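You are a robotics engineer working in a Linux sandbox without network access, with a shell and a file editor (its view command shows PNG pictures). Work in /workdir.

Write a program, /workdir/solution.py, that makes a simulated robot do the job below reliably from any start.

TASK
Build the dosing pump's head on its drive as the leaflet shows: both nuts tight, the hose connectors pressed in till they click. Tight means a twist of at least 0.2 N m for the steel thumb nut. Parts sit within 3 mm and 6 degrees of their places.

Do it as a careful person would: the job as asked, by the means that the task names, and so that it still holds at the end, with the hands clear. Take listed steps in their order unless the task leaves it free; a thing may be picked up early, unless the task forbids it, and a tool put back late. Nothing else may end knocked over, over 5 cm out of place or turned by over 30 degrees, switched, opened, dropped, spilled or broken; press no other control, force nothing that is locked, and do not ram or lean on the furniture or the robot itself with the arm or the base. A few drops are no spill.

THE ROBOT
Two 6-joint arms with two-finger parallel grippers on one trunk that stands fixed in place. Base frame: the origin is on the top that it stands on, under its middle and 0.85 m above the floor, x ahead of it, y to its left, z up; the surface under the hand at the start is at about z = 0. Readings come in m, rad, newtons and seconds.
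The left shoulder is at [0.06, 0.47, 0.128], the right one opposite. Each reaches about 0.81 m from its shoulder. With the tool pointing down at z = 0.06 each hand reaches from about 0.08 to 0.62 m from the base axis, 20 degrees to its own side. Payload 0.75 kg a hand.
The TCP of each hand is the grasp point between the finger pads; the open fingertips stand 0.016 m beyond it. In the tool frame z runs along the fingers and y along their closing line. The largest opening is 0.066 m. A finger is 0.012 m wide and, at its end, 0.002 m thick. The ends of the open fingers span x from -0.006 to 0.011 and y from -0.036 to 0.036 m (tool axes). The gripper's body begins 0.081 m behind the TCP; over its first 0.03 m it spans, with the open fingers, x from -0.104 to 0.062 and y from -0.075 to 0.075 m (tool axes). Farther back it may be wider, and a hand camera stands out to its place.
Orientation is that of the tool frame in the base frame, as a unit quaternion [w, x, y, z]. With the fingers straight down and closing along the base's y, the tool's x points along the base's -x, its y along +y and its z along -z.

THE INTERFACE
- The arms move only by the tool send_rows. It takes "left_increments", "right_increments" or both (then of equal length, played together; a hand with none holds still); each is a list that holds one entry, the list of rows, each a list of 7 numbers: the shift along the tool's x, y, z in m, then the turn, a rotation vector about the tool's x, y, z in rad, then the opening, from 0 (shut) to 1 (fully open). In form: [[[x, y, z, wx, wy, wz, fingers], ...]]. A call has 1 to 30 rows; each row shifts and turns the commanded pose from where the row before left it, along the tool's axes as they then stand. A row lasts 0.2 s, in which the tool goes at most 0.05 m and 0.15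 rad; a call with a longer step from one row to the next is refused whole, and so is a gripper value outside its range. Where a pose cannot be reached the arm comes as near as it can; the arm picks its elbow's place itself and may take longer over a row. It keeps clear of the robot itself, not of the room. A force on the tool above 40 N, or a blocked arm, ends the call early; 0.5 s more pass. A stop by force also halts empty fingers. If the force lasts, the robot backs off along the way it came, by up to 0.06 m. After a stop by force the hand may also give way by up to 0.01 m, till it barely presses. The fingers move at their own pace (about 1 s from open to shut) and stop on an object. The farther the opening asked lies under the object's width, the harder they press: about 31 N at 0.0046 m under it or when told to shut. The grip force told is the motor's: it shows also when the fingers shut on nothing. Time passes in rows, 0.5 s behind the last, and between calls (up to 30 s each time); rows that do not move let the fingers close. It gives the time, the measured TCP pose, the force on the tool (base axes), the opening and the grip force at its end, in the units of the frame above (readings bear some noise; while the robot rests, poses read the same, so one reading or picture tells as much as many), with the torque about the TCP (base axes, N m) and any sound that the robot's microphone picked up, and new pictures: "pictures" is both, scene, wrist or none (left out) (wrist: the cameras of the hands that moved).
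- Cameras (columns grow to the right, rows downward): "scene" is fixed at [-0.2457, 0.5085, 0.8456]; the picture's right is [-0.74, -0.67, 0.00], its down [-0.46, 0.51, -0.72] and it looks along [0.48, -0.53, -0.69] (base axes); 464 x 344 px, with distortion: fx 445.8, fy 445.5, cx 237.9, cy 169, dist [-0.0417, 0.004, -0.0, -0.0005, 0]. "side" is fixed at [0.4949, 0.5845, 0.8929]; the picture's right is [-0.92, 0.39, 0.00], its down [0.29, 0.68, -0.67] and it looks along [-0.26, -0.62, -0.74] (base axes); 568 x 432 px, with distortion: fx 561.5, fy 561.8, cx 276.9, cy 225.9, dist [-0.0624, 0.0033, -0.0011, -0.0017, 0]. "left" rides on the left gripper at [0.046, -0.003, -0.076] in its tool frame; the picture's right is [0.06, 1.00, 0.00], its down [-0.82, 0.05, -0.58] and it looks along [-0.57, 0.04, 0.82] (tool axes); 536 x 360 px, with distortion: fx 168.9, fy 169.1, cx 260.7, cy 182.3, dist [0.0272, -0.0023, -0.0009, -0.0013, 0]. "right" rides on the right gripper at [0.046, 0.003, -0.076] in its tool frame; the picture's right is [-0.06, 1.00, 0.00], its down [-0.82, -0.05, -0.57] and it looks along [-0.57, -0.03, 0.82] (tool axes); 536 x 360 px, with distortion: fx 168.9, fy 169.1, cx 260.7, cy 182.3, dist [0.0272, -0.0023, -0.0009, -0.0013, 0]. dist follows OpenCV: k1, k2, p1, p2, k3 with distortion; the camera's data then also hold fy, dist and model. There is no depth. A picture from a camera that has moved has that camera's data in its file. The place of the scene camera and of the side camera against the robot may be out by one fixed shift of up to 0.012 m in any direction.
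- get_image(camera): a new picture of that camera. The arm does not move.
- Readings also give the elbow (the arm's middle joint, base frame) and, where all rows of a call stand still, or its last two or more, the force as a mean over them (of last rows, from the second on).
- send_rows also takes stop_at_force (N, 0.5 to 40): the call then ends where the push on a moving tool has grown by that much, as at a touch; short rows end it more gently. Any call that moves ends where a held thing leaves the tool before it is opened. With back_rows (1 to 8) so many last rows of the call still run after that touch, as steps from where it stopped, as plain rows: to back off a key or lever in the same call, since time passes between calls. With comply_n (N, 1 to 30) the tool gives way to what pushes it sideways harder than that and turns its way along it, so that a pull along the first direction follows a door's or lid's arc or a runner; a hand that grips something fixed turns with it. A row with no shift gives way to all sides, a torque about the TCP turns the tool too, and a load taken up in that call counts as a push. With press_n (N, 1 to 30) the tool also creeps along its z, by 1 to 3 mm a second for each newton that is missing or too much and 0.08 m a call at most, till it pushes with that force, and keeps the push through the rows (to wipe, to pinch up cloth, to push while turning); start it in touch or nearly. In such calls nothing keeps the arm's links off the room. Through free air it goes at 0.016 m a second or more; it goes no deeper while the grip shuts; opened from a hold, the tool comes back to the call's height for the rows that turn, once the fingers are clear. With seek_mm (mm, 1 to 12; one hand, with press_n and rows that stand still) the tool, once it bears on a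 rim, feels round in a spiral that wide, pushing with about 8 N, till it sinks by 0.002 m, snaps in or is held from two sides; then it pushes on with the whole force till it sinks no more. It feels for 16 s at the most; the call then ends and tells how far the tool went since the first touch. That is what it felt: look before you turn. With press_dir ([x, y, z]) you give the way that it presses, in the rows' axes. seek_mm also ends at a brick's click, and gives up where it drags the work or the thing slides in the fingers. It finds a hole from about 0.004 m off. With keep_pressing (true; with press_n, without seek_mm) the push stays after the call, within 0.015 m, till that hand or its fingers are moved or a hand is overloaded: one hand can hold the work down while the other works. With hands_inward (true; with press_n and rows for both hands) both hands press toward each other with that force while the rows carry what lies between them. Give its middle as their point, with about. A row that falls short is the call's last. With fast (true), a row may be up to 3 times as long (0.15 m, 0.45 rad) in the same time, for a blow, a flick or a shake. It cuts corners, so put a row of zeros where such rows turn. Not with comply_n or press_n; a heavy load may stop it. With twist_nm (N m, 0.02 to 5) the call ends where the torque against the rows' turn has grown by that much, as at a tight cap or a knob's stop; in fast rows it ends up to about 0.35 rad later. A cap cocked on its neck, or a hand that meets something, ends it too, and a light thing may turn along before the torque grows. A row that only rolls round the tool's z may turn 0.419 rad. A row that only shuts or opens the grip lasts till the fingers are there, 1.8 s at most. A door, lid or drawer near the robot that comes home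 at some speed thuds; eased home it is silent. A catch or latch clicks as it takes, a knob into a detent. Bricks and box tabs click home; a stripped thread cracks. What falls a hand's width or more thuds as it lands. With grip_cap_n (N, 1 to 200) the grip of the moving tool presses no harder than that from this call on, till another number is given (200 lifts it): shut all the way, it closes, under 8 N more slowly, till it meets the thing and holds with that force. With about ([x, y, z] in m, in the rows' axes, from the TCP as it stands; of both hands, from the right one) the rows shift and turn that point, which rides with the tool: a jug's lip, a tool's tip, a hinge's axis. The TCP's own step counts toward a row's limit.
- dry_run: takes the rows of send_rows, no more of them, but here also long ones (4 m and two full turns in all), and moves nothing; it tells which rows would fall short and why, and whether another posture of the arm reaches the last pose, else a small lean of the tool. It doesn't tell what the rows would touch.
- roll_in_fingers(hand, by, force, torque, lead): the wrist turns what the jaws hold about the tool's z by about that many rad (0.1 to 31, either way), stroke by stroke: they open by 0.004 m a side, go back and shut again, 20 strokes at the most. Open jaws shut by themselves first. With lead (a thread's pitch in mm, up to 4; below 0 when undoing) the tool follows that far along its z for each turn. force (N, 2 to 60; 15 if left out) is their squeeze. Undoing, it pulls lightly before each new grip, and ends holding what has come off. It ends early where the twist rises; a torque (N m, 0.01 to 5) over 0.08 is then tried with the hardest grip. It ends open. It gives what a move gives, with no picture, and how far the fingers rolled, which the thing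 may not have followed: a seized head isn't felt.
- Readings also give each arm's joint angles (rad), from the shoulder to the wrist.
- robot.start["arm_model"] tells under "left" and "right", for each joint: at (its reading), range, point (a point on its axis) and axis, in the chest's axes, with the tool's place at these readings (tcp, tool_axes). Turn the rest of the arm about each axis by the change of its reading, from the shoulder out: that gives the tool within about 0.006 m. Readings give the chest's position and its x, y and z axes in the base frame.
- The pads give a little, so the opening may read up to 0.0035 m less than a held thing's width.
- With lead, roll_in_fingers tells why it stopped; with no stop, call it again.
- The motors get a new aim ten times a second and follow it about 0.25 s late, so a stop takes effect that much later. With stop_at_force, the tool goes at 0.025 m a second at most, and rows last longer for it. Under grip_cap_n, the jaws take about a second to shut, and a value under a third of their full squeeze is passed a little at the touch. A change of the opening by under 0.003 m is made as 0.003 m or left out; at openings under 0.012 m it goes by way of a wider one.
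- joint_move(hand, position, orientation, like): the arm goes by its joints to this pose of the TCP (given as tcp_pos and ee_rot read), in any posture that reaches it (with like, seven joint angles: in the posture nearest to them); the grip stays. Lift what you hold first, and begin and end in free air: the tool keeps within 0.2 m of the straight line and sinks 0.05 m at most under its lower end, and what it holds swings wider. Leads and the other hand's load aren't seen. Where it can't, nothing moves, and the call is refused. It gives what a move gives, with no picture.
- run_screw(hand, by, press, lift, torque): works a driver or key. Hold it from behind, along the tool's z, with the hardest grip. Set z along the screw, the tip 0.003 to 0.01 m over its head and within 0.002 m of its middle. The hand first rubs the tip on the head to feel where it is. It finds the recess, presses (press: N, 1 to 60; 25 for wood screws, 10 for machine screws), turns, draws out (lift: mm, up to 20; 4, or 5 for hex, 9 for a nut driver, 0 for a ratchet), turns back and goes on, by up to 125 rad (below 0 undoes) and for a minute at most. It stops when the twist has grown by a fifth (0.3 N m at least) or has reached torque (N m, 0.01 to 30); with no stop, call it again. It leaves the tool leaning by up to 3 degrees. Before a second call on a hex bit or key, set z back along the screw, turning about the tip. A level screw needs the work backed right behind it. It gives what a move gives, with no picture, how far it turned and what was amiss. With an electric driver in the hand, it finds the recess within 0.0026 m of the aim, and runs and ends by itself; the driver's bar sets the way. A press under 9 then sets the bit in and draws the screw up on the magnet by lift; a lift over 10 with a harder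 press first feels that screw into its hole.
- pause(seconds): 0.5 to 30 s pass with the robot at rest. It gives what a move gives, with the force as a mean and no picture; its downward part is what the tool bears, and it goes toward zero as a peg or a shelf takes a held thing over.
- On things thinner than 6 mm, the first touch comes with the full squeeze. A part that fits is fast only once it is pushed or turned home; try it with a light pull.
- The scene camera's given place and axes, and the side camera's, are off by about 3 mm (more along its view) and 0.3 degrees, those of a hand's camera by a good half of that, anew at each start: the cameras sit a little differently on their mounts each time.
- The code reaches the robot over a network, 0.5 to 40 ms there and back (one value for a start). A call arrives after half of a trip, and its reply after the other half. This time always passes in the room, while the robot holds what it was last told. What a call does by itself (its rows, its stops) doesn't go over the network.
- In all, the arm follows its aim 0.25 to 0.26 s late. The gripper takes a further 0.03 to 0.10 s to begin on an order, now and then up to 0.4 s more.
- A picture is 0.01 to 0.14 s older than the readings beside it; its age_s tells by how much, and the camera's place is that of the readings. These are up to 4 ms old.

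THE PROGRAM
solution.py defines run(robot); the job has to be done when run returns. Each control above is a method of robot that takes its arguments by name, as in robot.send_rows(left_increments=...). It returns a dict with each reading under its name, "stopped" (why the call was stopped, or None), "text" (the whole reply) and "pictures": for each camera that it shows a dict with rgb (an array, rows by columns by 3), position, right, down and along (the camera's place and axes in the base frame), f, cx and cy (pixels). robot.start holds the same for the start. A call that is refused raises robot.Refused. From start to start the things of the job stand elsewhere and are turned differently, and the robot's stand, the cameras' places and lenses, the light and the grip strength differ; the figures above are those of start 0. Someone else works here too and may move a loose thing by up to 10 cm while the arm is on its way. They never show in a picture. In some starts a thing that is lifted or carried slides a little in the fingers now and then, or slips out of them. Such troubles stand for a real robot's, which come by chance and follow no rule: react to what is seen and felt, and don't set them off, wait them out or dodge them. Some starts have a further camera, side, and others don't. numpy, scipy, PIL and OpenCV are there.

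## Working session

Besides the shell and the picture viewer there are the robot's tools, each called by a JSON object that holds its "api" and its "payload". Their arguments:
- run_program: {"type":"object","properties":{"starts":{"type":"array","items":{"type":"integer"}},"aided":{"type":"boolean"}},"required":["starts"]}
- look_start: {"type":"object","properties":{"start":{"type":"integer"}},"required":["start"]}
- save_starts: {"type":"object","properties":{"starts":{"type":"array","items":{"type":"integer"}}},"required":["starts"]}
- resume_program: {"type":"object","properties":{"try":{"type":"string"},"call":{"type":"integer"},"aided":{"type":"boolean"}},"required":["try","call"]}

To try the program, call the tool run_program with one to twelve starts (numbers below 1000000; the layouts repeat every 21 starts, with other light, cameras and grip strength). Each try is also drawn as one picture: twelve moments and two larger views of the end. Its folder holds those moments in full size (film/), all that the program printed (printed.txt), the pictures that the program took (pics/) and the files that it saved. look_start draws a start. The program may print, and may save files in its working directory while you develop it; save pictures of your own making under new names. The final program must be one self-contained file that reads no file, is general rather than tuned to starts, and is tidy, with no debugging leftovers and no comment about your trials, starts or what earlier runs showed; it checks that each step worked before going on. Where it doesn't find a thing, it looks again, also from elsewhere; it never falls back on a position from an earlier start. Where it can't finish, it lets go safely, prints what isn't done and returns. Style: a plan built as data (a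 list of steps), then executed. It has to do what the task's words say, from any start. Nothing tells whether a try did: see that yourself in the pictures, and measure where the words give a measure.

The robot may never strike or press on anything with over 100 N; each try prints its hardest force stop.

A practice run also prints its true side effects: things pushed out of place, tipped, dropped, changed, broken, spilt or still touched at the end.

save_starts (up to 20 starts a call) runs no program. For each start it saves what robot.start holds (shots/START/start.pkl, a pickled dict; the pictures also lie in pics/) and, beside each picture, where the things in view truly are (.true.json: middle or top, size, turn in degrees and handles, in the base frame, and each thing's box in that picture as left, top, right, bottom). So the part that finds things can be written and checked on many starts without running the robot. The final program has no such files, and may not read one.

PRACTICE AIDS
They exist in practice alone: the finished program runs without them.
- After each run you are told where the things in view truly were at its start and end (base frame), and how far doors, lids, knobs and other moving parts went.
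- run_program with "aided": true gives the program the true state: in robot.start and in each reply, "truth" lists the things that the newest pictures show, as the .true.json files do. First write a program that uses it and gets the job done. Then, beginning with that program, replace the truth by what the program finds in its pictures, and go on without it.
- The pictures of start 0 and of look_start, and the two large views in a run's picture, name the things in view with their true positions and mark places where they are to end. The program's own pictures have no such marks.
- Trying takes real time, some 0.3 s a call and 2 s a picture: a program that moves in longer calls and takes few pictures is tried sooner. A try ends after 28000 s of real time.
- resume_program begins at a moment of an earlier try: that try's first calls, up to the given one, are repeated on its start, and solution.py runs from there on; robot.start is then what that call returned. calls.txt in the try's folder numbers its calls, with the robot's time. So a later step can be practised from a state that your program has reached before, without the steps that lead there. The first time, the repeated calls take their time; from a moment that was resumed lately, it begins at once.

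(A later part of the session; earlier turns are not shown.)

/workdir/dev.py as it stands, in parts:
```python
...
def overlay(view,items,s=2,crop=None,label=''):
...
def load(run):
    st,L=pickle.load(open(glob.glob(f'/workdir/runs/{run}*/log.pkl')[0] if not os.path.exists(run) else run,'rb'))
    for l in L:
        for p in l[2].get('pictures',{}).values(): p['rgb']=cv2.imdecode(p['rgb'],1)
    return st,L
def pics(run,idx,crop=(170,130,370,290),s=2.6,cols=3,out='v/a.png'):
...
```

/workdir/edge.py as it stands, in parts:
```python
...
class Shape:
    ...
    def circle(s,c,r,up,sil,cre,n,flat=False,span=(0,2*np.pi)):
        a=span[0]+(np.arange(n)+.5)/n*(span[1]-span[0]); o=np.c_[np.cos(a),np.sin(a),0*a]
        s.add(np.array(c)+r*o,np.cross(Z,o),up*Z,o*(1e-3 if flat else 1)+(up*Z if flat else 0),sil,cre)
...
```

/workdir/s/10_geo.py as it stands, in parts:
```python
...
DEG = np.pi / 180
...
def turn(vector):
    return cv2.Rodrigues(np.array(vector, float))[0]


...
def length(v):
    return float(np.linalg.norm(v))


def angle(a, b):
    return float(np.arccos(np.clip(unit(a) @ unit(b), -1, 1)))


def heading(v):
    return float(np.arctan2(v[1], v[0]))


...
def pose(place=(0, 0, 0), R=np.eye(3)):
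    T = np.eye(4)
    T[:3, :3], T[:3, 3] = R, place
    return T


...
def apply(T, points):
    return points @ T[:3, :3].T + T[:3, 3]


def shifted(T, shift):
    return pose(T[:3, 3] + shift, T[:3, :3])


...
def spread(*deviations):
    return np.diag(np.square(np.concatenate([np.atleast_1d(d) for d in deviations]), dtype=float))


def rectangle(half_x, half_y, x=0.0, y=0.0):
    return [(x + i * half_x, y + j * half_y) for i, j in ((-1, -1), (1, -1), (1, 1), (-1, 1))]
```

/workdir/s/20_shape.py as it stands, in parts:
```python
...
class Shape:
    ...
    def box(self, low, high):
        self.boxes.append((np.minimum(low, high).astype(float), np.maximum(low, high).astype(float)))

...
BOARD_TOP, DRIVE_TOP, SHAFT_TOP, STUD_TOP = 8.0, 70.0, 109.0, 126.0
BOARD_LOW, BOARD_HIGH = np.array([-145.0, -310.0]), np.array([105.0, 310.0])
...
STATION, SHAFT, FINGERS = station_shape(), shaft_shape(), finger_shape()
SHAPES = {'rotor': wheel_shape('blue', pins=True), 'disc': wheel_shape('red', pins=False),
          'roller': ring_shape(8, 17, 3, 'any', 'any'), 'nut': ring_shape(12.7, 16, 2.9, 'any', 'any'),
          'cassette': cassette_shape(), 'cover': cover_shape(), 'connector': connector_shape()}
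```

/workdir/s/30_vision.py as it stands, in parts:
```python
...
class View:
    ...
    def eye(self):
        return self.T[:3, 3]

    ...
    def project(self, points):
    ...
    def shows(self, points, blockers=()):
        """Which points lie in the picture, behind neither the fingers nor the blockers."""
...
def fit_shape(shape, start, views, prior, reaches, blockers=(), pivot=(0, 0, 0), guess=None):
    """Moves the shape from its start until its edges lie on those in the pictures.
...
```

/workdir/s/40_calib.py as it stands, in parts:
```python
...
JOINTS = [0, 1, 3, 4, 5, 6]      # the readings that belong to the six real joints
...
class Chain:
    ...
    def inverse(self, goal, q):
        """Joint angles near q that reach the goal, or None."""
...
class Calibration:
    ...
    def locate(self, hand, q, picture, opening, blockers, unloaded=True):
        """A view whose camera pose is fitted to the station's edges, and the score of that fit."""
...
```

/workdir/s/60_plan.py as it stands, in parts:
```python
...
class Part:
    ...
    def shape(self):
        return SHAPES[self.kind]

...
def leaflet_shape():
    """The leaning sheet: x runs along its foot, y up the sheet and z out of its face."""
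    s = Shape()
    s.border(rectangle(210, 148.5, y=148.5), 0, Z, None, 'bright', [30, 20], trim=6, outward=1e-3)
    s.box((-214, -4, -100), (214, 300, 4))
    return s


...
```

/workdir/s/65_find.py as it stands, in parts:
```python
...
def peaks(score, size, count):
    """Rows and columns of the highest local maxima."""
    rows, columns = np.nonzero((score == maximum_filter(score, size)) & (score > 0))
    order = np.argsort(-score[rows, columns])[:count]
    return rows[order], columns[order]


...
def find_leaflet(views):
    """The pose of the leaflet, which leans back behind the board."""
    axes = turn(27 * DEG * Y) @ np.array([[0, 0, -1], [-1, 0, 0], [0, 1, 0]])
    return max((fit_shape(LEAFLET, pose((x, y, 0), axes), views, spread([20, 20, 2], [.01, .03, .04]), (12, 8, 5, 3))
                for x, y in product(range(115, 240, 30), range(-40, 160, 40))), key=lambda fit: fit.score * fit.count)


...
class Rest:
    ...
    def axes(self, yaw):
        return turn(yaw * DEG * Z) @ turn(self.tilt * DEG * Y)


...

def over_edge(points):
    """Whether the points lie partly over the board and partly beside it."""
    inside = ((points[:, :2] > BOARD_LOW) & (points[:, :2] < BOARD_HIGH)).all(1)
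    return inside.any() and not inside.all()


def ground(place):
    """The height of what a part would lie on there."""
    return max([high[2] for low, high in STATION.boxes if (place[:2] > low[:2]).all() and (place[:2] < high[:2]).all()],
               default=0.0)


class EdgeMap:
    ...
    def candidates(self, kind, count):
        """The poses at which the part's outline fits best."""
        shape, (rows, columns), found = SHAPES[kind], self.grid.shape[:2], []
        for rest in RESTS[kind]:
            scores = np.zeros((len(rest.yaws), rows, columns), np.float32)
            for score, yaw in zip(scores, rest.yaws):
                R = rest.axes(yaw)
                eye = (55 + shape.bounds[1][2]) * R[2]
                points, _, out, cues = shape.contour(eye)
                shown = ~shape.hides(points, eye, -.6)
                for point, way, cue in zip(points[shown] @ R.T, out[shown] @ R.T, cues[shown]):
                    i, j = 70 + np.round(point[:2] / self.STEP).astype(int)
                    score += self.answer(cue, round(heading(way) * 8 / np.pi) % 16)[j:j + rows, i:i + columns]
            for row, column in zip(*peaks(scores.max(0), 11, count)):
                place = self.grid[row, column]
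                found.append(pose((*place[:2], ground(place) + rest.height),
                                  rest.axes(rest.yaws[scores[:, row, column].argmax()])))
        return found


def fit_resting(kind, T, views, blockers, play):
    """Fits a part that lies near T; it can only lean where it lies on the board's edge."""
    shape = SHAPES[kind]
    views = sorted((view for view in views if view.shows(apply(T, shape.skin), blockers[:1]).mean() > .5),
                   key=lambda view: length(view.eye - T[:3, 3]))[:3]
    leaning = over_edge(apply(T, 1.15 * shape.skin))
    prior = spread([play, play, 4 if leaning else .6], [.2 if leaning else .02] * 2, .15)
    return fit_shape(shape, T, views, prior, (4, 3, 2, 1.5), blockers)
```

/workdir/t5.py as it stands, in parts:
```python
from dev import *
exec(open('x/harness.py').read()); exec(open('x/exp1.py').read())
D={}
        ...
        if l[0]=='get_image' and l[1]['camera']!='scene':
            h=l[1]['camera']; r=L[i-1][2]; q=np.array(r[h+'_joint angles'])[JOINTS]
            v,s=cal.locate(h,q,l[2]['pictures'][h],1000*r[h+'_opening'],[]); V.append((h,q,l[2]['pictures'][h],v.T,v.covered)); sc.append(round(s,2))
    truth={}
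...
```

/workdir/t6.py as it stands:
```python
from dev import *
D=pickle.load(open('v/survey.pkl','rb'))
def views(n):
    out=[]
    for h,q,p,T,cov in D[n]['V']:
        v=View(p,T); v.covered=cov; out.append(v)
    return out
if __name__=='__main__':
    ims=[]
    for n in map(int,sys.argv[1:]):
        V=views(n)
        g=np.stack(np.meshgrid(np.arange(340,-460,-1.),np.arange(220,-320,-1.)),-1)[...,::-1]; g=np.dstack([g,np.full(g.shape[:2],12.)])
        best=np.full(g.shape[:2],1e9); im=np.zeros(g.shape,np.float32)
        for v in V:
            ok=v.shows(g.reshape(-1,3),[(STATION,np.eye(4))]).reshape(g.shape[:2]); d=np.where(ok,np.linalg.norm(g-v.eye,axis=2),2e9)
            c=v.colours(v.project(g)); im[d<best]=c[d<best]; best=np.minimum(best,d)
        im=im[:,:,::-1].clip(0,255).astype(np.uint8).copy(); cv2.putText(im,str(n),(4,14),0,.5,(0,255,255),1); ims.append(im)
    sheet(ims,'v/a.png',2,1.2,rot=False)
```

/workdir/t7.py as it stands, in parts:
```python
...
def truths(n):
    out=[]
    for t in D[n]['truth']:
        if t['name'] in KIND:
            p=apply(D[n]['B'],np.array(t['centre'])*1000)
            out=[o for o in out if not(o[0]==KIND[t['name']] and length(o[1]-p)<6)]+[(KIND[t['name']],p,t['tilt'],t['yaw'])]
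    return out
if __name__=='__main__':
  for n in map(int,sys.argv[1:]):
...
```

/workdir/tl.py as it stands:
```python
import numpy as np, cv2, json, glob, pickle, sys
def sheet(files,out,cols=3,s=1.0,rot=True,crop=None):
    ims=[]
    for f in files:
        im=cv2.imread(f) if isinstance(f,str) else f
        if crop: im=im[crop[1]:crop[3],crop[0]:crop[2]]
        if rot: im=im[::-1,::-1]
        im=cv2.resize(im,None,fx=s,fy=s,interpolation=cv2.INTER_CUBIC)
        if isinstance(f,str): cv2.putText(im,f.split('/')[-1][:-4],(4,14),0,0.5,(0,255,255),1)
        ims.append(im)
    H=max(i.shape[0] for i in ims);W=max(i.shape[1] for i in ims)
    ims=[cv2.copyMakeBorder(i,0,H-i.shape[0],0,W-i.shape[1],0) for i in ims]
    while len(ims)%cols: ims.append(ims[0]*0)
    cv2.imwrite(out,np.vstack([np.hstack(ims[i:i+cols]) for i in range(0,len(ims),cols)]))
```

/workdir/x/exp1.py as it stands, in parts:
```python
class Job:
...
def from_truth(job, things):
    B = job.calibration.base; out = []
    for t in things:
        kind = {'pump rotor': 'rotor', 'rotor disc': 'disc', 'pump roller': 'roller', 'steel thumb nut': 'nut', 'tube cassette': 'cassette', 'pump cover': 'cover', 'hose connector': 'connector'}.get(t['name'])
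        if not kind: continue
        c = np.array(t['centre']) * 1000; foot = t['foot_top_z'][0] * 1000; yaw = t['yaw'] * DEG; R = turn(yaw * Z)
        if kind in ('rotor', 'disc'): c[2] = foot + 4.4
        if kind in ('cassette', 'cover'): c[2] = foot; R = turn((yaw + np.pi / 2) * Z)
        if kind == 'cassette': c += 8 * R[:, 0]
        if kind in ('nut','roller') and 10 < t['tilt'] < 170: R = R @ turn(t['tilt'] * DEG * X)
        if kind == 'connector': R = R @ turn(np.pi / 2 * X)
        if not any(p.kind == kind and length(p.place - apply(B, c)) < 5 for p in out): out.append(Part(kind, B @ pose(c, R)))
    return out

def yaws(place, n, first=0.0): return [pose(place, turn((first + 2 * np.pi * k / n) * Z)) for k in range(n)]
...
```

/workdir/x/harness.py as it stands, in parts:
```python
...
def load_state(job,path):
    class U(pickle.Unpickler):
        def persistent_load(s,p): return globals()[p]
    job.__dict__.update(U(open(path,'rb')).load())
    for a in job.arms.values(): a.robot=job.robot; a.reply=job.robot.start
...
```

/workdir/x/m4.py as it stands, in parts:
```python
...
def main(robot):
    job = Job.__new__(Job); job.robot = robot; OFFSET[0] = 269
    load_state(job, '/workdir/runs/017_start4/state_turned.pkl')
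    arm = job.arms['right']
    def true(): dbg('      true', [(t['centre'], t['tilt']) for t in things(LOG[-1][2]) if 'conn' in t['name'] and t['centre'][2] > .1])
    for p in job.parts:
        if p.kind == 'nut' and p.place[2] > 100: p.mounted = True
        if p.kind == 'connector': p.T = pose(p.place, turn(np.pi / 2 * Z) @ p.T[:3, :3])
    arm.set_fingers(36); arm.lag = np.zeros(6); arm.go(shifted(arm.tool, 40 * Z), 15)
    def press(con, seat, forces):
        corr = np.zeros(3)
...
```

```bash
cd /workdir && python - <<'E'
s=open('s/65_find.py').read()
s=s.replace("view.shows(apply(T, shape.skin), blockers[:1]).mean() > .5),","view.shows(apply(T, shape.skin) + 3 * Z, blockers[:1]).mean() > .7),")
open('s/65_find.py','w').write(s)
s=open('s/60_plan.py').read()
s=s.replace("s.box((-214, -4, -100), (214, 300, 4))","s.box((-214, -4, -100), (214, 300, 0))")
open('s/60_plan.py','w').write(s)
E
python t7.py 3 4 14 18 0 2 5 6 9 11 12 19 | sed 's/  t [0-9. ]*$//'
```

```text
3 leaflet 0.83 61 [171.  40.  -0.] 0.2
   cass 1  *0.78/590[#0 0° 0° 10.5] 0.43/551 (cas)0.28/607 
   cove 1  0.36/236 0.35/256 (dis)0.32/307 
   roto 1  *0.53/317[#0 4° 15° 2.8] (dis)0.52/293 
   disc 1  *1.00/285[#3 0° 0° 3.3] 
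   conn 2  *0.85/140[#0 90° 91° 1.7] *0.70/147[#1 90° 91° 4.2] 0.32/84 0.29/56 
   roll 4  *0.95/166[#1 0° 0° 2.7] *0.92/170[#9 0° 0° 3.1] *0.38/70[#15 90° 0° 4.7] *0.36/158[#19 90° 0° 1.6] (cov)0.35/83 0.30/136 
   nut 2  *0.85/151[#2 0° 0° 2.9] 0.59/77 0.50/169 0.43/75 
4 leaflet 0.51 86 [107.  41.   0.] 0.2
   cass 1  *0.89/552[#0 1° 0° 7.8] 0.47/374 0.35/558 
   cove 1  *0.82/185[#0 1° 0° 0.8] 0.33/288 0.30/291 
   roto 1  *0.84/300[#0 1° 0° 0.8] (dis)0.53/304 (nut)0.22/314 
   disc 1  *0.99/294[#0 0° 0° 1.1] (dis)0.20/337 0.14/312 
   conn 2  *0.87/153[#1 90° 91° 0.4] *0.78/156[#0 90° 91° 2.6] 0.52/165 0.31/56 
   roll 4  *0.97/88[#5 0° 0° 0.4] *0.96/128[#9 0° 0° 0.9] *0.72/172[#8 0° 0° 0.3] (cov)0.56/139 0.45/75 *0.44/158[#12 90° 0° 0.3] 
   nut 2  *0.86/164[#6 0° 0° 0.5] *0.82/165[#18 42° 42° 1.0] 0.57/75 0.48/173 
14 leaflet 0.64 66 [163.  44.  -0.] 0.2
   cass 1  (cas)0.74/597 0.29/561 0.18/557 
   cove 1  *0.84/200[#0 1° 0° 3.5] 0.24/265 0.20/263 
   roto 1  *0.77/301[#0 0° 0° 0.3] (dis)0.39/334 0.17/355 
   disc 1  *0.93/346[#0 12° 11° 1.9] (rot)0.52/286 (rol)0.18/279 
   conn 2  *0.86/152[#0 90° 91° 0.8] *0.71/103[#1 90° 91° 2.0] 0.30/81 0.12/141 
   roll 4  *0.61/150[#19 88° 90° 1.3] *0.54/136[#6 5° 0° 1.2] 0.50/122 *0.39/133[#8 0° 0° 3.8] 
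   nut 2  *0.73/173[#2 0° 0° 2.5] 0.51/154 (rol)0.50/97 0.46/155 
18 leaflet 0.44 87 [106.  45.   0.] 0.2
   cass 1  *0.79/393[#0 0° 0° 7.2] 0.15/319 0.13/550 
   cove 1  *0.70/308[#0 1° 0° 0.5] 0.38/264 0.24/248 
   roto 1  *0.79/301[#0 0° 0° 0.8] (dis)0.48/307 
   disc 1  *0.95/294[#2 0° 0° 0.2] (dis)0.18/272 
   conn 2  *0.87/153[#0 90° 91° 0.1] *0.86/161[#1 90° 91° 0.5] 0.53/164 0.33/56 
   roll 4  *0.98/135[#9 0° 0° 0.3] *0.90/172[#7 0° 0° 0.3] *0.90/168[#0 0° 0° 0.4] (nut)0.54/176 (nut)0.41/112 0.25/91 
   nut 2  *0.92/125[#6 0° 0° 0.2] *0.69/102[#9 90° 90° 0.8] 0.46/173 (nut)0.46/163 
0 leaflet 0.83 79 [136.  64.   1.] 0.2
   cass 1  *0.75/490[#0 0° 0° 7.8] 0.42/526 0.17/367 
   cove 1  0.28/240 0.26/350 (dis)0.15/242 
   roto 1  *0.84/289[#0 0° 0° 0.7] (dis)0.49/306 0.23/353 
   disc 1  *0.99/295[#0 0° 0° 0.8] (rot)0.56/269 (dis)0.22/323 
   conn 2  *0.86/135[#1 90° 91° 0.4] *0.68/139[#2 90° 91° 0.4] 0.40/165 
   roll 4  *0.95/42[#4 0° 0° 0.9] *0.87/134[#0 0° 0° 0.1] *0.56/176[#19 90° 0° 0.3] 0.29/156 0.29/119 
   nut 2  *0.97/122[#1 0° 0° 0.9] *0.92/136[#7 0° 0° 1.2] 0.42/128 (rol)0.39/89 
2 leaflet 0.78 75 [174.  73.   1.] 0.2
   cass 1  *0.83/514[#0 0° 0° 8.1] 0.19/433 0.18/520 
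   cove 1  *0.67/279[#0 1° 0° 2.3] (rol)0.41/258 0.26/235 
   roto 1  *0.83/302[#0 0° 0° 2.3] (rol)0.29/365 (dis)0.29/308 
   disc 1  *0.89/357[#0 16° 17° 3.9] (rot)0.48/286 (rol)0.17/298 
   conn 2  *0.76/159[#0 90° 91° 1.9] *0.74/141[#1 90° 91° 5.2] 0.24/56 (cas)0.11/91 
   roll 4  *0.98/135[#8 0° 0° 3.0] *0.86/170[#0 0° 0° 2.2] *0.80/139[#9 2° 0° 2.4] (dis)0.32/131 
   nut 2  *0.96/127[#7 0° 0° 1.1] *0.76/152[#5 0° 0° 2.5] 0.51/30 0.41/89 
5 leaflet 0.72 56 [184.   8.   1.] 0.2
   cass 1  *0.70/544[#0 0° 0° 7.4] 0.46/531 0.32/208 
   cove 1  *0.81/220[#0 1° 0° 1.4] 0.30/306 0.29/245 
   roto 1  *0.83/270[#0 1° 0° 1.1] (dis)0.56/300 0.16/359 
   disc 1  *0.99/285[#1 0° 0° 0.8] (rot)0.53/257 (dis)0.20/290 
   conn 2  *0.95/45[#1 90° 91° 1.1] *0.81/54[#0 90° 91° 1.1] 0.41/146 0.36/56 
   roll 4  *0.87/167[#6 0° 0° 1.5] *0.70/113[#13 95° 90° 1.1] *0.62/164[#7 1° 0° 1.2] *0.54/135[#8 0° 0° 0.4] 0.35/166 
   nut 2  *0.96/127[#3 1° 0° 0.5] *0.70/161[#0 0° 0° 1.4] 0.42/174 (rol)0.41/124 
6 leaflet 0.82 75 [177.  59.   1.] 0.3
   cass 1  *0.88/411[#0 0° 0° 8.2] 0.34/125 0.27/184 
   cove 1  0.31/257 0.25/284 0.23/311 
   roto 1  *0.82/314[#0 1° 0° 0.3] (dis)0.44/323 0.31/266 
   disc 1  *0.98/312[#2 0° 0° 1.0] 
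   conn 2  *0.84/145[#0 90° 91° 0.6] *0.77/139[#1 94° 91° 3.3] 0.46/165 0.34/52 
   roll 4  *0.96/135[#0 0° 0° 0.3] *0.88/133[#6 0° 0° 0.5] *0.85/170[#5 0° 0° 0.5] 0.54/175 *0.53/123[#14 90° 0° 0.1] 0.50/175 
   nut 2  *0.94/122[#0 0° 0° 0.3] (rol)0.55/115 0.52/164 0.51/161 
9 leaflet 0.94 48 [176.  39.   0.] 0.2
   cass 1  *0.86/593[#0 0° 0° 7.2] 0.46/560 0.21/575 
   cove 1  *0.80/314[#0 1° 0° 1.0] 0.33/245 0.30/283 
   roto 1  *0.73/346[#0 0° 0° 2.6] (dis)0.46/296 (nut)0.27/236 
   disc 1  *0.78/277[#0 0° 0° 1.3] 
   conn 2  *0.88/120[#1 90° 91° 0.9] *0.70/164[#0 90° 91° 1.4] 0.35/56 0.25/91 
   roll 4  *0.79/120[#1 0° 0° 0.8] *0.78/157[#9 0° 0° 1.4] (nut)0.49/130 (nut)0.47/166 *0.46/134[#12 90° 0° 0.8] (cov)0.40/158 
   nut 2  *0.91/132[#0 0° 0° 0.4] *0.85/144[#6 0° 0° 0.9] (nut)0.46/174 0.45/77 
11 leaflet 0.83 70 [177.  65.   1.] 0.2
   cass 1  *0.88/476[#0 0° 0° 9.0] 0.57/138 0.47/540 
   cove 1  *0.74/268[#0 1° 0° 1.3] 0.28/221 0.25/292 
   roto 1  *0.84/272[#0 0° 0° 0.9] (dis)0.32/329 (nut)0.21/183 
   disc 1  *0.96/360[#0 14° 14° 0.3] (rot)0.61/283 (dis)0.28/300 
   conn 2  *0.87/141[#2 90° 91° 0.9] 
   roll 4  *0.96/155[#1 3° 0° 0.4] *0.87/135[#5 0° 0° 1.1] 0.43/58 *0.41/163[#15 90° 0° 1.0] 0.38/118 
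   nut 2  *0.99/40[#6 4° 0° 2.5] *0.96/134[#0 2° 0° 1.4] 0.57/30 *0.50/146[#19 35° 0° 4.4] 
12 leaflet 0.86 67 [187.  51.   1.] 0.2
   cass 1  *0.74/547[#0 0° 0° 5.9] 0.37/501 0.08/544 
   cove 1  *0.70/256[#0 2° 0° 2.3] 0.31/279 0.26/93 
   roto 1  *0.79/298[#0 0° 0° 0.9] (dis)0.52/317 0.29/281 
   disc 1  *0.96/318[#0 1° 0° 1.2] 
   conn 2  *0.72/144[#1 80° 103° 2.3] *0.71/164[#0 90° 91° 3.8] (rol)0.35/151 0.33/57 
   roll 4  *0.56/118[#16 90° 0° 2.9] (cov)0.55/161 *0.50/167[#0 0° 0° 5.9] *0.44/163[#18 90° 0° 3.9] 0.42/134 0.41/141 
   nut 2  *0.83/151[#1 2° 0° 1.7] *0.79/149[#6 0° 0° 3.1] (cov)0.47/77 0.42/173 
19 leaflet 0.77 67 [187.  80.   1.] 0.2
   cass 1  *0.91/466[#0 0° 0° 9.8] 0.55/148 0.34/160 
   cove 1  0.26/80 (rol)0.10/293 0.07/289 
   roto 1  *0.83/271[#0 0° 0° 0.9] (dis)0.52/279 0.27/242 
   disc 1  *1.00/270[#0 0° 0° 2.0] (rot)0.54/258 (dis)0.22/292 
   conn 2  *0.78/163[#0 90° 91° 2.0] *0.78/164[#1 90° 91° 1.0] 0.34/32 0.30/96 
   roll 4  *0.96/124[#4 0° 0° 0.8] *0.89/168[#2 0° 0° 1.2] (cov)0.64/59 *0.54/169[#9 0° 0° 0.6] *0.49/91[#19 90° 0° 2.6] 0.45/138 
   nut 2  *0.94/134[#4 0° 0° 1.7] *0.82/163[#2 0° 0° 2.7] 0.45/124 0.41/128 
```

```bash
cd /workdir && python - <<'E'
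s=open('s/65_find.py').read()
s=s.replace("peaks(scores.max(0), 11, count)","peaks(cv2.GaussianBlur(scores.max(0), (0, 0), .8), 11, count)")
i=s.index("def over_edge"); j=s.index("def ground")
s=s[:i]+s[j:]
i=s.index("                place = self.grid[row, column]")
s=s[:i]+'''                R = rest.axes(rest.yaws[scores[:, row, column].argmax()])
                found += resting_poses(shape, pose((*self.grid[row, column, :2], rest.height), R))
        return found


def resting_poses(shape, T):
    """How a part can lie that would have the pose T on the bare table: level, or leaning on the board's edge."""
    level = shifted(T, ground(T[:3, 3]) * Z)
    points, poses = apply(T, shape.skin), [level]
    if any(ground(point) == BOARD_TOP for point in points):
        for out, edge in ((X, BOARD_HIGH[0]), (Y, BOARD_HIGH[1]), (-X, BOARD_LOW[0]), (-Y, BOARD_LOW[1])):
            hinge = edge * abs(out) + BOARD_TOP * Z
            overhang = ((points - hinge) @ out).max()
            if overhang > 16 and (T[:3, 3] - hinge) @ out > -8:
                tipped = pose(hinge, turn(np.arcsin(BOARD_TOP / overhang) * np.cross(Z, out))) @ shifted(T, BOARD_TOP * Z - hinge)
                poses.append(pose((*T[:2, 3], tipped[2, 3]), tipped[:3, :3]))
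    return poses


def fit_resting(kind, T, views, blockers, play):
    """Fits a part that lies near T to the nearest views that show it."""
    shape = SHAPES[kind]
    views = sorted((view for view in views if view.shows(apply(T, shape.skin) + 3 * Z, blockers[:1]).mean() > .7),
                   key=lambda view: length(view.eye - T[:3, 3]))[:3]
    leaning = .02 < angle(T[:3, 2], Z) % (np.pi / 2) < np.pi / 2 - .02
    prior = spread([play, play, 1.5 if leaning else .6], [.06 if leaning else .015] * 2, .15)
    return fit_shape(shape, T, views, prior, (4, 3, 2, 1.5), blockers)
'''
s=s.replace("key=lambda fit: fit.score * fit.count)","key=lambda fit: fit.score ** 2 * fit.count)")
open('s/65_find.py','w').write(s)
E
python t7.py 3 4 14 18 0 2 5 6 9 11 12 19 | sed 's/  t [0-9. ]*$//' | grep -v "disc\|cass"
```

```text
3 leaflet 0.83 61 [171.  40.  -0.] 0.2
   cove 1  *0.79/150[#1 6° 6° 3.6] 0.43/281 (dis)0.30/323 
   roto 1  *0.88/314[#1 15° 15° 4.3] (dis)0.52/294 0.24/317 
   conn 2  *0.84/140[#0 90° 91° 1.7] *0.79/146[#1 90° 91° 2.5] 0.29/56 0.29/90 
   roll 4  *0.95/166[#0 0° 0° 2.7] *0.93/125[#3 0° 0° 1.5] *0.92/170[#1 0° 0° 3.1] *0.74/132[#2 0° 0° 1.3] 0.57/175 0.55/175 
   nut 2  *0.85/151[#0 0° 0° 3.0] 0.59/77 0.58/163 (nut)0.54/148 
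4 leaflet 0.74 58 [161.  50.   0.] 0.2
   cove 1  *0.78/168[#1 4° 0° 0.4] 0.37/348 0.35/116 
   roto 1  *0.83/299[#0 0° 0° 0.6] (dis)0.53/307 (nut)0.21/317 
   conn 2  *0.87/153[#1 90° 91° 0.4] *0.74/156[#0 90° 91° 0.9] 0.54/164 0.30/56 
   roll 4  *0.97/131[#2 0° 0° 0.6] *0.97/88[#1 0° 0° 0.4] *0.96/128[#0 0° 0° 0.9] *0.72/172[#3 0° 0° 0.3] 0.53/172 0.52/103 
   nut 2  *0.85/164[#0 0° 0° 0.6] *0.82/165[#18 42° 42° 1.0] 0.57/77 (rol)0.50/123 
14 leaflet 0.64 66 [163.  44.  -0.] 0.2
   cove 1  *0.72/270[#0 0° 0° 3.6] (rol)0.36/322 (rol)0.33/302 
   roto 1  *0.77/301[#0 0° 0° 0.3] (dis)0.36/353 (rol)0.19/302 
   conn 2  *0.85/152[#0 90° 91° 0.8] *0.71/103[#1 90° 91° 2.0] 0.22/94 0.11/156 
   roll 4  *0.94/103[#0 0° 0° 1.4] *0.55/163[#10 90° 90° 3.5] 0.55/175 *0.52/134[#2 0° 0° 2.0] *0.50/136[#1 0° 0° 1.1] 0.49/174 
   nut 2  *0.73/173[#0 0° 0° 2.5] 0.51/154 (rol)0.50/97 0.46/157 
18 leaflet 0.85 44 [177.  47.   0.] 0.2
   cove 1  *0.68/309[#0 1° 0° 0.6] 0.39/291 0.36/314 
   roto 1  *0.81/301[#0 0° 0° 0.7] (dis)0.48/307 (nut)0.22/297 
   conn 2  *0.87/153[#0 90° 91° 0.1] *0.86/161[#1 90° 91° 0.5] 0.53/164 0.33/56 
   roll 4  *0.98/135[#3 0° 0° 0.3] *0.90/172[#2 0° 0° 0.4] *0.90/168[#4 0° 0° 0.4] *0.84/119[#1 0° 0° 0.1] (nut)0.54/176 (nut)0.53/100 
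   nut 2  *0.92/125[#0 0° 0° 0.2] *0.69/102[#9 90° 90° 0.8] 0.61/71 0.47/171 
0 leaflet 0.83 79 [136.  64.   1.] 0.2
   cove 1  *0.78/191[#1 7° 6° 1.8] 0.27/300 (dis)0.20/317 
   roto 1  *0.87/289[#0 0° 0° 0.5] (dis)0.49/306 0.23/353 
   conn 2  *0.86/135[#0 90° 91° 0.4] *0.68/139[#1 90° 91° 0.3] 0.39/164 0.34/56 
   roll 4  *0.96/169[#2 0° 0° 0.9] *0.95/42[#0 0° 0° 0.9] *0.91/171[#1 0° 0° 0.6] *0.85/134[#5 0° 0° 0.1] 0.47/171 0.32/119 
   nut 2  *0.97/123[#1 0° 0° 0.9] *0.92/136[#0 0° 0° 1.2] 0.42/172 (rol)0.36/90 
2 leaflet 0.78 75 [174.  73.   1.] 0.2
   cove 1  *0.66/291[#0 0° 0° 2.4] (rol)0.39/285 0.31/296 
   roto 1  *0.83/302[#0 0° 0° 2.3] (dis)0.33/345 (rol)0.29/365 
   conn 2  *0.77/158[#0 90° 91° 1.7] *0.74/141[#1 90° 91° 5.2] 0.34/56 (cas)0.11/97 
   roll 4  *0.97/134[#0 0° 0° 3.0] *0.86/170[#1 0° 0° 2.2] *0.68/166[#2 0° 0° 2.0] 0.52/114 *0.46/132[#3 0° 0° 0.6] 0.39/163 
   nut 2  *0.96/127[#1 0° 0° 1.1] *0.76/152[#0 0° 0° 2.5] 0.55/30 0.40/91 
5 leaflet 0.72 56 [184.   8.   1.] 0.3
   cove 1  *0.79/219[#0 0° 0° 1.5] 0.25/317 0.20/317 
   roto 1  *0.60/272[#0 0° 0° 1.3] (dis)0.57/299 (nut)0.17/209 
   conn 2  *0.95/45[#0 90° 91° 1.1] *0.81/54[#1 90° 91° 1.1] 0.45/141 0.33/56 
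   roll 4  *0.87/167[#0 0° 0° 1.5] *0.67/126[#10 90° 90° 0.8] *0.62/141[#4 0° 0° 1.4] *0.53/135[#3 0° 0° 0.4] (cov)0.50/64 0.45/169 
   nut 2  *0.95/128[#0 0° 0° 0.6] *0.70/160[#1 0° 0° 1.5] 0.45/176 (rol)0.42/129 
6 leaflet 0.82 75 [177.  59.   1.] 0.2
   cove 1  *0.73/179[#1 10° 8° 1.9] 0.34/297 0.31/349 
   roto 1  *0.83/299[#0 0° 0° 0.6] (dis)0.44/319 0.28/296 
   conn 2  *0.86/141[#0 90° 91° 0.6] *0.77/136[#1 90° 91° 3.5] 0.46/165 0.33/52 
   roll 4  *0.99/129[#3 0° 0° 0.5] *0.97/135[#4 0° 0° 0.3] *0.88/133[#2 0° 0° 0.5] *0.85/170[#1 0° 0° 0.5] 0.61/171 0.50/175 
   nut 2  *0.94/122[#0 0° 0° 0.3] (rol)0.57/67 0.53/164 (rol)0.52/135 
9 leaflet 0.94 48 [176.  39.   0.] 0.2
   cove 1  *0.78/315[#0 1° 0° 0.8] 0.41/287 0.31/293 
   roto 1  *0.73/346[#0 0° 0° 2.6] (dis)0.46/296 (nut)0.24/324 
   conn 2  *0.88/120[#1 90° 91° 0.9] *0.64/162[#0 90° 91° 1.7] 0.32/56 0.27/88 
   roll 4  *0.96/123[#1 0° 0° 1.0] *0.78/120[#0 0° 0° 1.0] *0.76/157[#3 0° 0° 1.2] *0.72/170[#2 0° 0° 2.7] 0.56/114 (nut)0.49/131 
   nut 2  *0.91/132[#1 0° 0° 0.4] *0.86/143[#0 0° 0° 0.9] 0.59/77 (nut)0.44/173 
11 leaflet 0.83 70 [177.  65.   1.] 0.2
   cove 1  *0.68/277[#0 1° 0° 1.8] 0.30/307 0.29/297 
   roto 1  *0.84/273[#0 0° 0° 0.9] (dis)0.36/372 (nut)0.21/182 
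   conn 2  *0.86/141[#0 90° 91° 0.8] *0.78/164[#1 90° 91° 1.1] 0.46/142 0.23/113 
   roll 4  *0.98/135[#2 0° 0° 1.1] *0.95/133[#0 0° 0° 0.6] *0.94/130[#3 0° 0° 1.5] *0.87/136[#1 0° 0° 1.1] 0.49/171 0.49/113 
   nut 2  *0.95/135[#0 0° 0° 1.2] *0.94/134[#1 0° 0° 0.4] (rol)0.55/134 0.52/30 
12 leaflet 0.86 67 [187.  51.   1.] 0.2
   cove 1  *0.65/265[#0 0° 0° 1.5] 0.31/100 0.30/294 
   roto 1  *0.79/299[#0 0° 0° 0.9] (dis)0.54/308 0.25/297 
   conn 2  *0.77/166[#0 90° 91° 0.5] *0.68/153[#2 75° 103° 3.4] (rol)0.35/151 0.30/56 
   roll 4  *0.98/135[#0 0° 0° 1.4] *0.85/154[#5 0° 0° 2.9] *0.71/160[#1 0° 0° 1.4] 0.50/119 0.49/175 *0.45/167[#2 0° 0° 1.1] 
   nut 2  *0.84/152[#0 0° 0° 1.8] *0.79/149[#1 0° 0° 3.0] (cov)0.47/77 (rol)0.46/161 
19 leaflet 0.77 67 [187.  80.   1.] 0.2
   cove 1  *0.69/90[#1 9° 11° 4.6] 0.34/90 (rol)0.12/297 
   roto 1  *0.83/270[#0 0° 0° 0.9] (dis)0.52/279 0.24/331 
   conn 2  *0.80/163[#0 90° 91° 3.2] *0.78/164[#1 90° 91° 1.0] 0.36/35 0.27/100 
   roll 4  *0.96/125[#3 0° 0° 0.8] *0.89/168[#1 0° 0° 1.2] *0.79/172[#2 0° 0° 2.4] (cov)0.62/58 *0.54/170[#4 0° 0° 0.6] 0.44/175 
   nut 2  *0.94/135[#0 0° 0° 1.7] *0.82/163[#1 0° 0° 2.7] 0.45/123 (rol)0.41/121 
```

```bash
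cd /workdir && cat > t8.py <<'E'
from t7 import *
ims=[]
for n,kind in ((3,'nut'),(14,'nut'),(6,'nut'),(18,'nut'),(4,'nut'),(14,'roller'),(12,'roller')):
    V=views(n)
    for k,p,tilt,yaw in truths(n):
        if k==kind and (kind=='roller' and p[0]>40 or kind=='nut' and (tilt>5 or p[0]<-230)):
            print(n,k,p.round(),tilt,yaw)
            for v in sorted((v for v in V if v.shows(p[None]+10*Z,[(STATION,np.eye(4))])[0]),key=lambda v:length(v.eye-p))[:3]:
                ims.append(overlay(v,[],6,(p,230,230),'%d %s %d'%(n,k,length(v.eye-p))))
sheet(ims,'v/a.png',8,1,rot=False)
E
python t8.py
```

```text
3 nut [ -21. -333.   13.] 90 -173.0
14 nut [ -42. -324.   13.] 90 -176.0
6 nut [-282. -138.    8.] 0 -136.0
18 nut [-159.  -80.   13.] 90 90.0
4 nut [-153.   59.   11.] 42 126.0
14 roller [ 54. 106.  17.] 0 10.0
14 roller [96. 68. 17.] 0 40.0
14 roller [ 115. -131.    7.] 90 89.0
12 roller [145. -54.   9.] 0 -28.0
12 roller [ 161. -296.    9.] 0 155.0
12 roller [ 148. -117.    9.] 0 10.0
```

View /workdir/v/a.png

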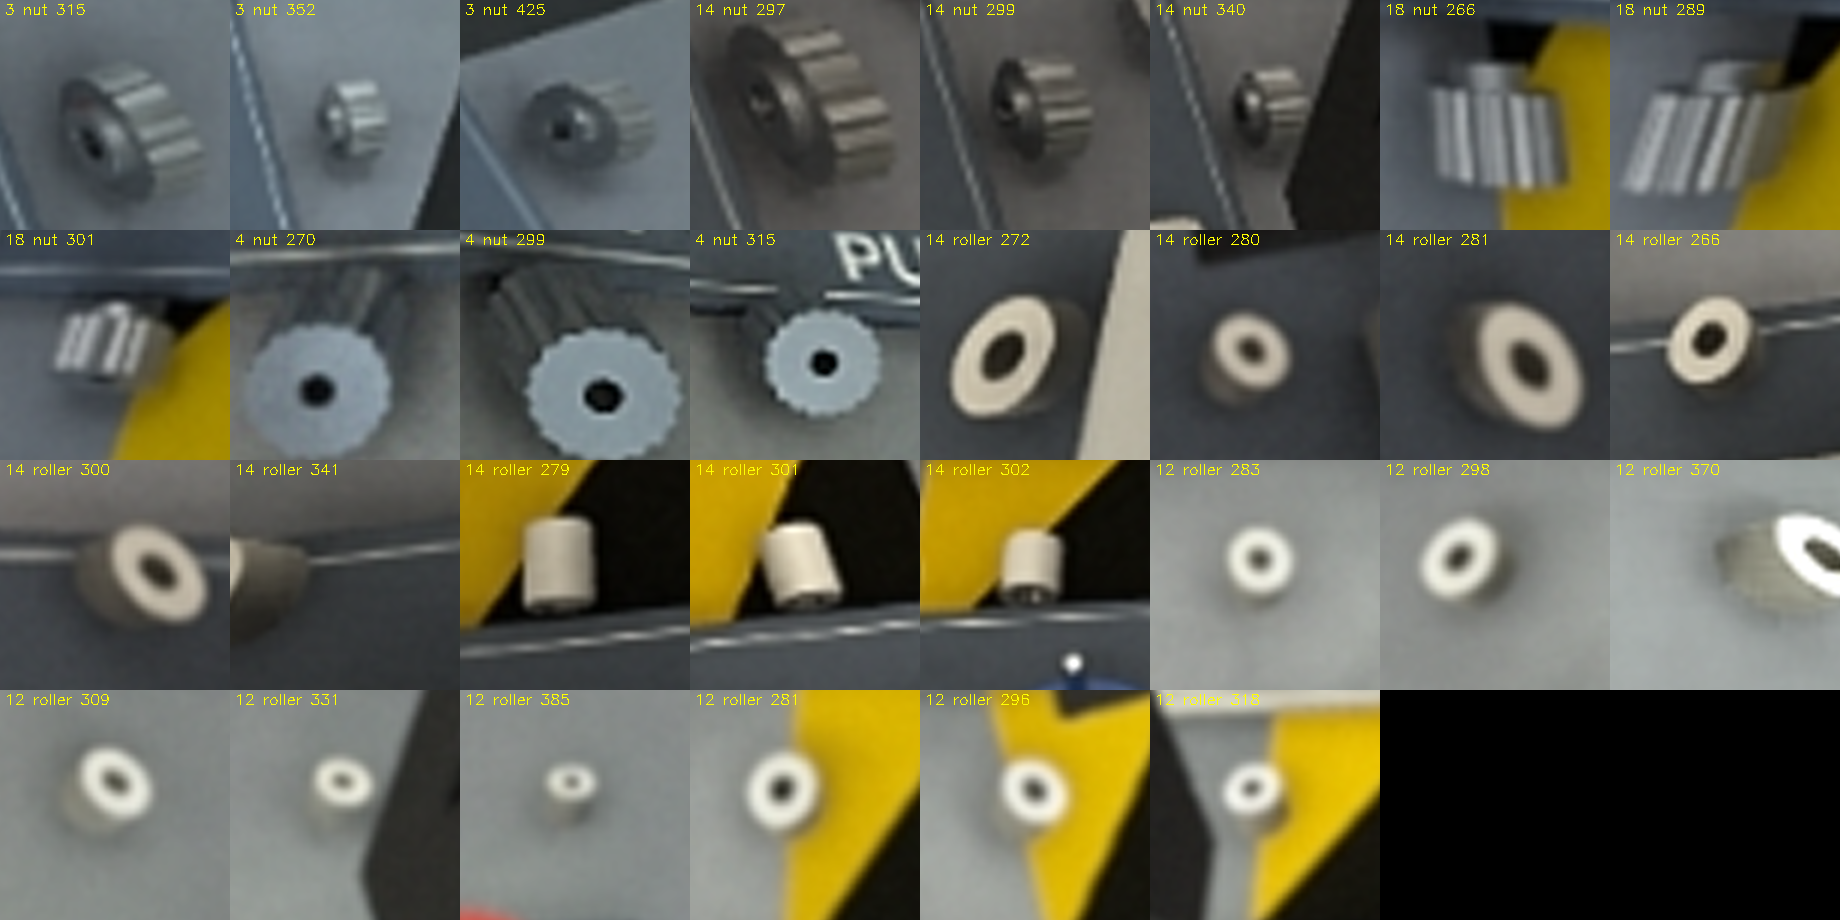

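```bash
cd /workdir
python - <<'E'
from dev import *
pics('014_start4',[1],crop=None)
st,L=load('015_start4'); print([(i+1) for i,l in enumerate(L) if l[0]=='get_image'])
st,L=load('014_start4'); print([(i+1) for i,l in enumerate(L) if l[0]=='get_image'])
E
cut -c1-150 runs/014_start4/printed.txt | tail -32;  cut -c1-150 runs/015_start4/printed.txt | head -20
```

```text
[2, 4, 6, 9, 11, 13, 15, 17, 19, 21, 23, 25, 27]
[3, 5, 7, 9, 11, 14, 16, 18, 20, 22, 24, 26, 28, 30, 32, 35]
[18 216]    err [ 3.21 -1.04  2.64] [-0.86 -1.46  0.67]
[20 217] over st 0.86 fit 0.6 67 slip [ 0.37 -0.03  0.2 ] [-0.1   0.88  0.43] vis-read [-0.    0.01  0.9 ] at [ -1.46   0.32 130.33] tilt 0.88
[20 217]    err [ 1.46 -0.32 -0.33] [-0.2  -0.86  0.49]
[22 218] over st 0.87 fit 0.64 67 slip [ 0.46 -0.14  0.16] [0.04 1.25 0.95] vis-read [-0.12  0.17  0.73] at [ -0.48  -0.13 130.88] tilt 1.35
[22 218]    err [ 0.48  0.13 -0.88] [ 0.18 -1.34  0.9 ]
[23 220] lowered F [7.8, 6.8, 6.5] lag [  2.84 -25.69  19.33  -4.27 -14.85   3.14]
[24 220] low st 0.85 fit 0.68 68 slip [ 0.02 -0.   -0.03] [0.09 0.04 0.07] vis-read [0.54 0.15 0.63] at [  1.27   2.15 127.61] tilt 0.84
[24 220]    left [-1.27 -2.15 -8.61] [-0.7   0.45 -0.55]
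[26 221] again st 0.87 fit 0.71 68 slip [0.02 0.   0.08] [-0.06  0.22 -0.  ] vis-read [0.23 0.24 0.97] at [  0.6    1.11 131.53] tilt 0.28
[27 222] lowered F [2.5, 2.3, 3.2] lag [ 2.56 -3.62  2.95 -2.18 -3.1  -3.63]
[28 222] low st 0.84 fit 0.68 59 slip [-0.04  0.05 -0.12] [-0.16 -0.49  0.07] vis-read [-0.24  0.03  0.29] at [ -0.51   0.79 119.87] tilt 0.64
[28 222]    left [ 0.51 -0.79 -0.87] [-0.17  0.61 -0.01]
[29 224] lowered F [-0.3, -2.5, 6.7] lag [ -6.14  -6.22  14.01   5.42 -15.48  -9.64]
[30 224] low st 0.84 fit 0.64 57 slip [ 0.17 -0.03 -0.16] [-0.15  0.08 -0.03] vis-read [ 0.11 -0.04  0.61] at [ -0.18   1.1  113.04] tilt 0.12
[30 224]    left [ 0.18 -1.1  -4.04] [-0.11  0.01  0.14]
[31 225] lowered F [-2.3, -2.0, 4.0] lag [-3.73 -6.85  7.73 -3.09 -7.88 -2.8 ]
[32 225] low st 0.87 fit 0.7 55 slip [0.51 0.11 0.11] [-0.16  2.13  0.24] vis-read [ 0.19 -0.07  0.89] at [ -0.17   1.1  110.74] tilt 2.22
[32 225]    left [ 0.17 -1.1  -1.74] [-0.69 -2.11  0.19]
[35 227] released 0.74 [  0.44   0.62 112.59] tilt 1.62 yaw 180.0
[35 227] == state cover call 207
Traceback (most recent call last):
  File "solution.py", line 1045, in run
    try: main(r)
         ~~~~^^^
  File "solution.py", line 1228, in main
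    goals = yaws((0, -49, 121), 24); nut, _ = choose(job, 'nut', [goals], 37, (0,))
                                              ~~~~~~^^^^^^^^^^^^^^^^^^^^^^^^^^^^^^^
  File "solution.py", line 1223, in choose
    return best[1], best[2]
           ~~~~^^^
TypeError: 'NoneType' object is not subscriptable
real 87 in calls 83 pictures 16 16
[0 0] plan nut right cost 4.08 q [1.2  0.05 2.26 0.04 0.82 1.31] [0.87 0.25 1.55 0.03 1.33 0.9 ] 0.3
[2 231] hover 0.56 fit 0.9 53 [-0.13  3.32  0.04] [-0.06 -0.35 -0.  ]
[4 232] down 0.0 fit 0.76 54 err [-0.75 -1.14 -1.39] [-0.41 -0.11  0.34] vis-read [ 0. -0. -0.]
[6 233] down 0.0 fit 0.72 55 err [ 0.36  0.17 -0.09] [-0.21  0.03 -0.04] vis-read [ 0. -0. -0.]
[7 234] grip 24.8 33.3
[9 236] lifted st 0.55 fit 0.82 35 slip [-0.18 -0.03  0.08] [-0.2  -1.94 -0.02] vis-read [-0.26 -0.01 -0.06] at [-164.91  -96.19   37.08] tilt 2.55
[11 238] over st 0.71 fit 0.76 36 slip [-0.09  0.    0.1 ] [-0.24 -0.66 -0.03] vis-read [0.24 0.07 0.42] at [ -0.28 -47.86 139.12] tilt 0.89
[11 238]    err [ 0.28 -1.14 -1.12] [-0.47  0.76  0.  ]
[13 240] over st 0.71 fit 0.75 36 slip [ 0.01 -0.03 -0.07] [ 0.04 -0.37  0.01] vis-read [-0.2   0.32  0.37] at [  0.44 -50.54 138.29] tilt 0.27
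[13 240]    err [-0.44  1.54 -0.29] [ 0.08  0.26 -0.  ]
[15 240] over st 0.7 fit 0.68 36 slip [ 0.03 -0.01  0.04] [-0.03  0.1  -0.  ] vis-read [-0.19 -0.04 -0.03] at [  0.17 -48.56 138.18] tilt 0.21
[15 240]    err [-0.17 -0.44 -0.18] [0.05 0.2  0.  ]
[16 242] lowered F [1.0, 1.4, 3.2] lag [ 3.34 -6.01  2.24 -1.78 -2.77 -0.2 ]
[17 242] low st 0.68 fit 0.72 36 slip [0.03 0.06 0.16] [-0.07  0.17 -0.01] vis-read [-0.4   0.23  0.44] at [  1.75 -49.13 129.3 ] tilt 0.58
[17 242]    left [-1.75  0.13 -0.3 ] [-0.45 -0.37  0.27]
[17 242] == state nut call 224
[18 292] roll fingers rolled: 3.822 | strokes: 6 | stopped: the arm has no room for the strokes [  1.22 -48.06 142.57] 25.6
[19 292] nut 0.58 [  0.98 -48.7  128.99] tool [  1.29 -48.   143.  ] [{'name': 'steel thumb nut', 'centre': [0.33, -0.139, 0.128], 'size': [0.026, 0.0
[20 362] roll fingers rolled: 2.635 | strokes: 3 [  0.95 -48.69 141.21] 65.5
[21 362] nut 0.67 [  0.55 -48.42 128.36] tool [  1.   -48.74 141.5 ] [{'name': 'steel thumb nut', 'centre': [0.33, -0.139, 0.128], 'size': [0.026, 0.0
```

```bash
cd /workdir && cat > t2.py <<'E'
from dev import *
exec(open('x/harness.py').read()); exec(open('x/exp1.py').read())
def getview(run,i,state,hand='right',blockers=()):
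    st,L=load(run)
    class R: start=st
    job=Job.__new__(Job); job.robot=R; load_state(job,state); cal=job.calibration
    k=i-2
    while hand+'_joint angles' not in L[k][2]: k-=1
    r=L[k][2]; q=np.array(r[hand+'_joint angles'])[JOINTS]
    return cal.locate(hand,q,L[i-1][2]['pictures'][hand],1000*r[hand+'_opening'],blockers,False)[0],job
def wire(view,lines,s,crop,label=''):
    u=view.project(np.array(crop[0],float)); w,h=crop[1:]
    M=np.array([[s,0,w/2-s*u[0]],[0,s,h/2-s*u[1]]]); im=cv2.warpAffine(view.image[:,:,::-1].clip(0,255).astype(np.uint8),M,(w,h),flags=cv2.INTER_CUBIC)
    for P,c in lines:
        for p in view.project(np.array(P,float))@M[:,:2].T+M[:,2]: cv2.circle(im,(int(round(p[0])),int(round(p[1]))),1,c,-1)
    im=im[::-1,::-1].copy(); cv2.putText(im,label,(4,14),0,.5,(0,255,255),1); return im
def circ(c,r,n=24): a=np.arange(n)*2*np.pi/n; return np.array(c)+r*np.c_[np.cos(a),np.sin(a),0*a]
def rect(hx,hy,z): C=[np.r_[c,z] for c in rectangle(hx,hy)]; return np.vstack([np.linspace(a,b,25) for a,b in zip(C,C[1:]+C[:1])])
if __name__=='__main__':
    ims=[]
    for run,i in (('021',27),('021',51),('014_start4',35)):
        v,job=getview(run,i,'runs/017_start4/state_turned.pkl')
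        c=[p for p in job.parts if p.kind=='cassette'][0]; f=fit_shape(c.shape,pose((0,0,70)),[v],spread([1,1,1],[.003,.003,.02]),(3,2,1.5)); print(f.score,f.T[:3,3],heading(f.T[:3,0])/DEG); v.T=pose((0,0,70))@inverse(f.T)@v.T
        lines=[(rect(34,62,109),(0,0,255)),(rect(34,62,114.7),(0,255,0)),(circ((0,0,135),8),(0,255,255)),(circ((0,-49,130.7),12.7),(0,255,255)),(circ((0,-49,118.7),12.7),(255,0,255)),(circ((0,49,114.7),3.2,10),(0,255,0))]
        ims+=[wire(v,l,5,((-10,0,118),950,560),run) for l in ([],lines)]
    sheet(ims,'v/a.png',2,1,rot=False)
E
python t2.py
```

```text
0.1905943087588408 [ 0.04 -0.02 69.94] 0.05759860686016057
0.7801063932930309 [-0.07 -0.47 70.35] -0.8603675990672125
0.7393142269698153 [ 0.42 -0.38 70.49] 0.06597291126657943
```

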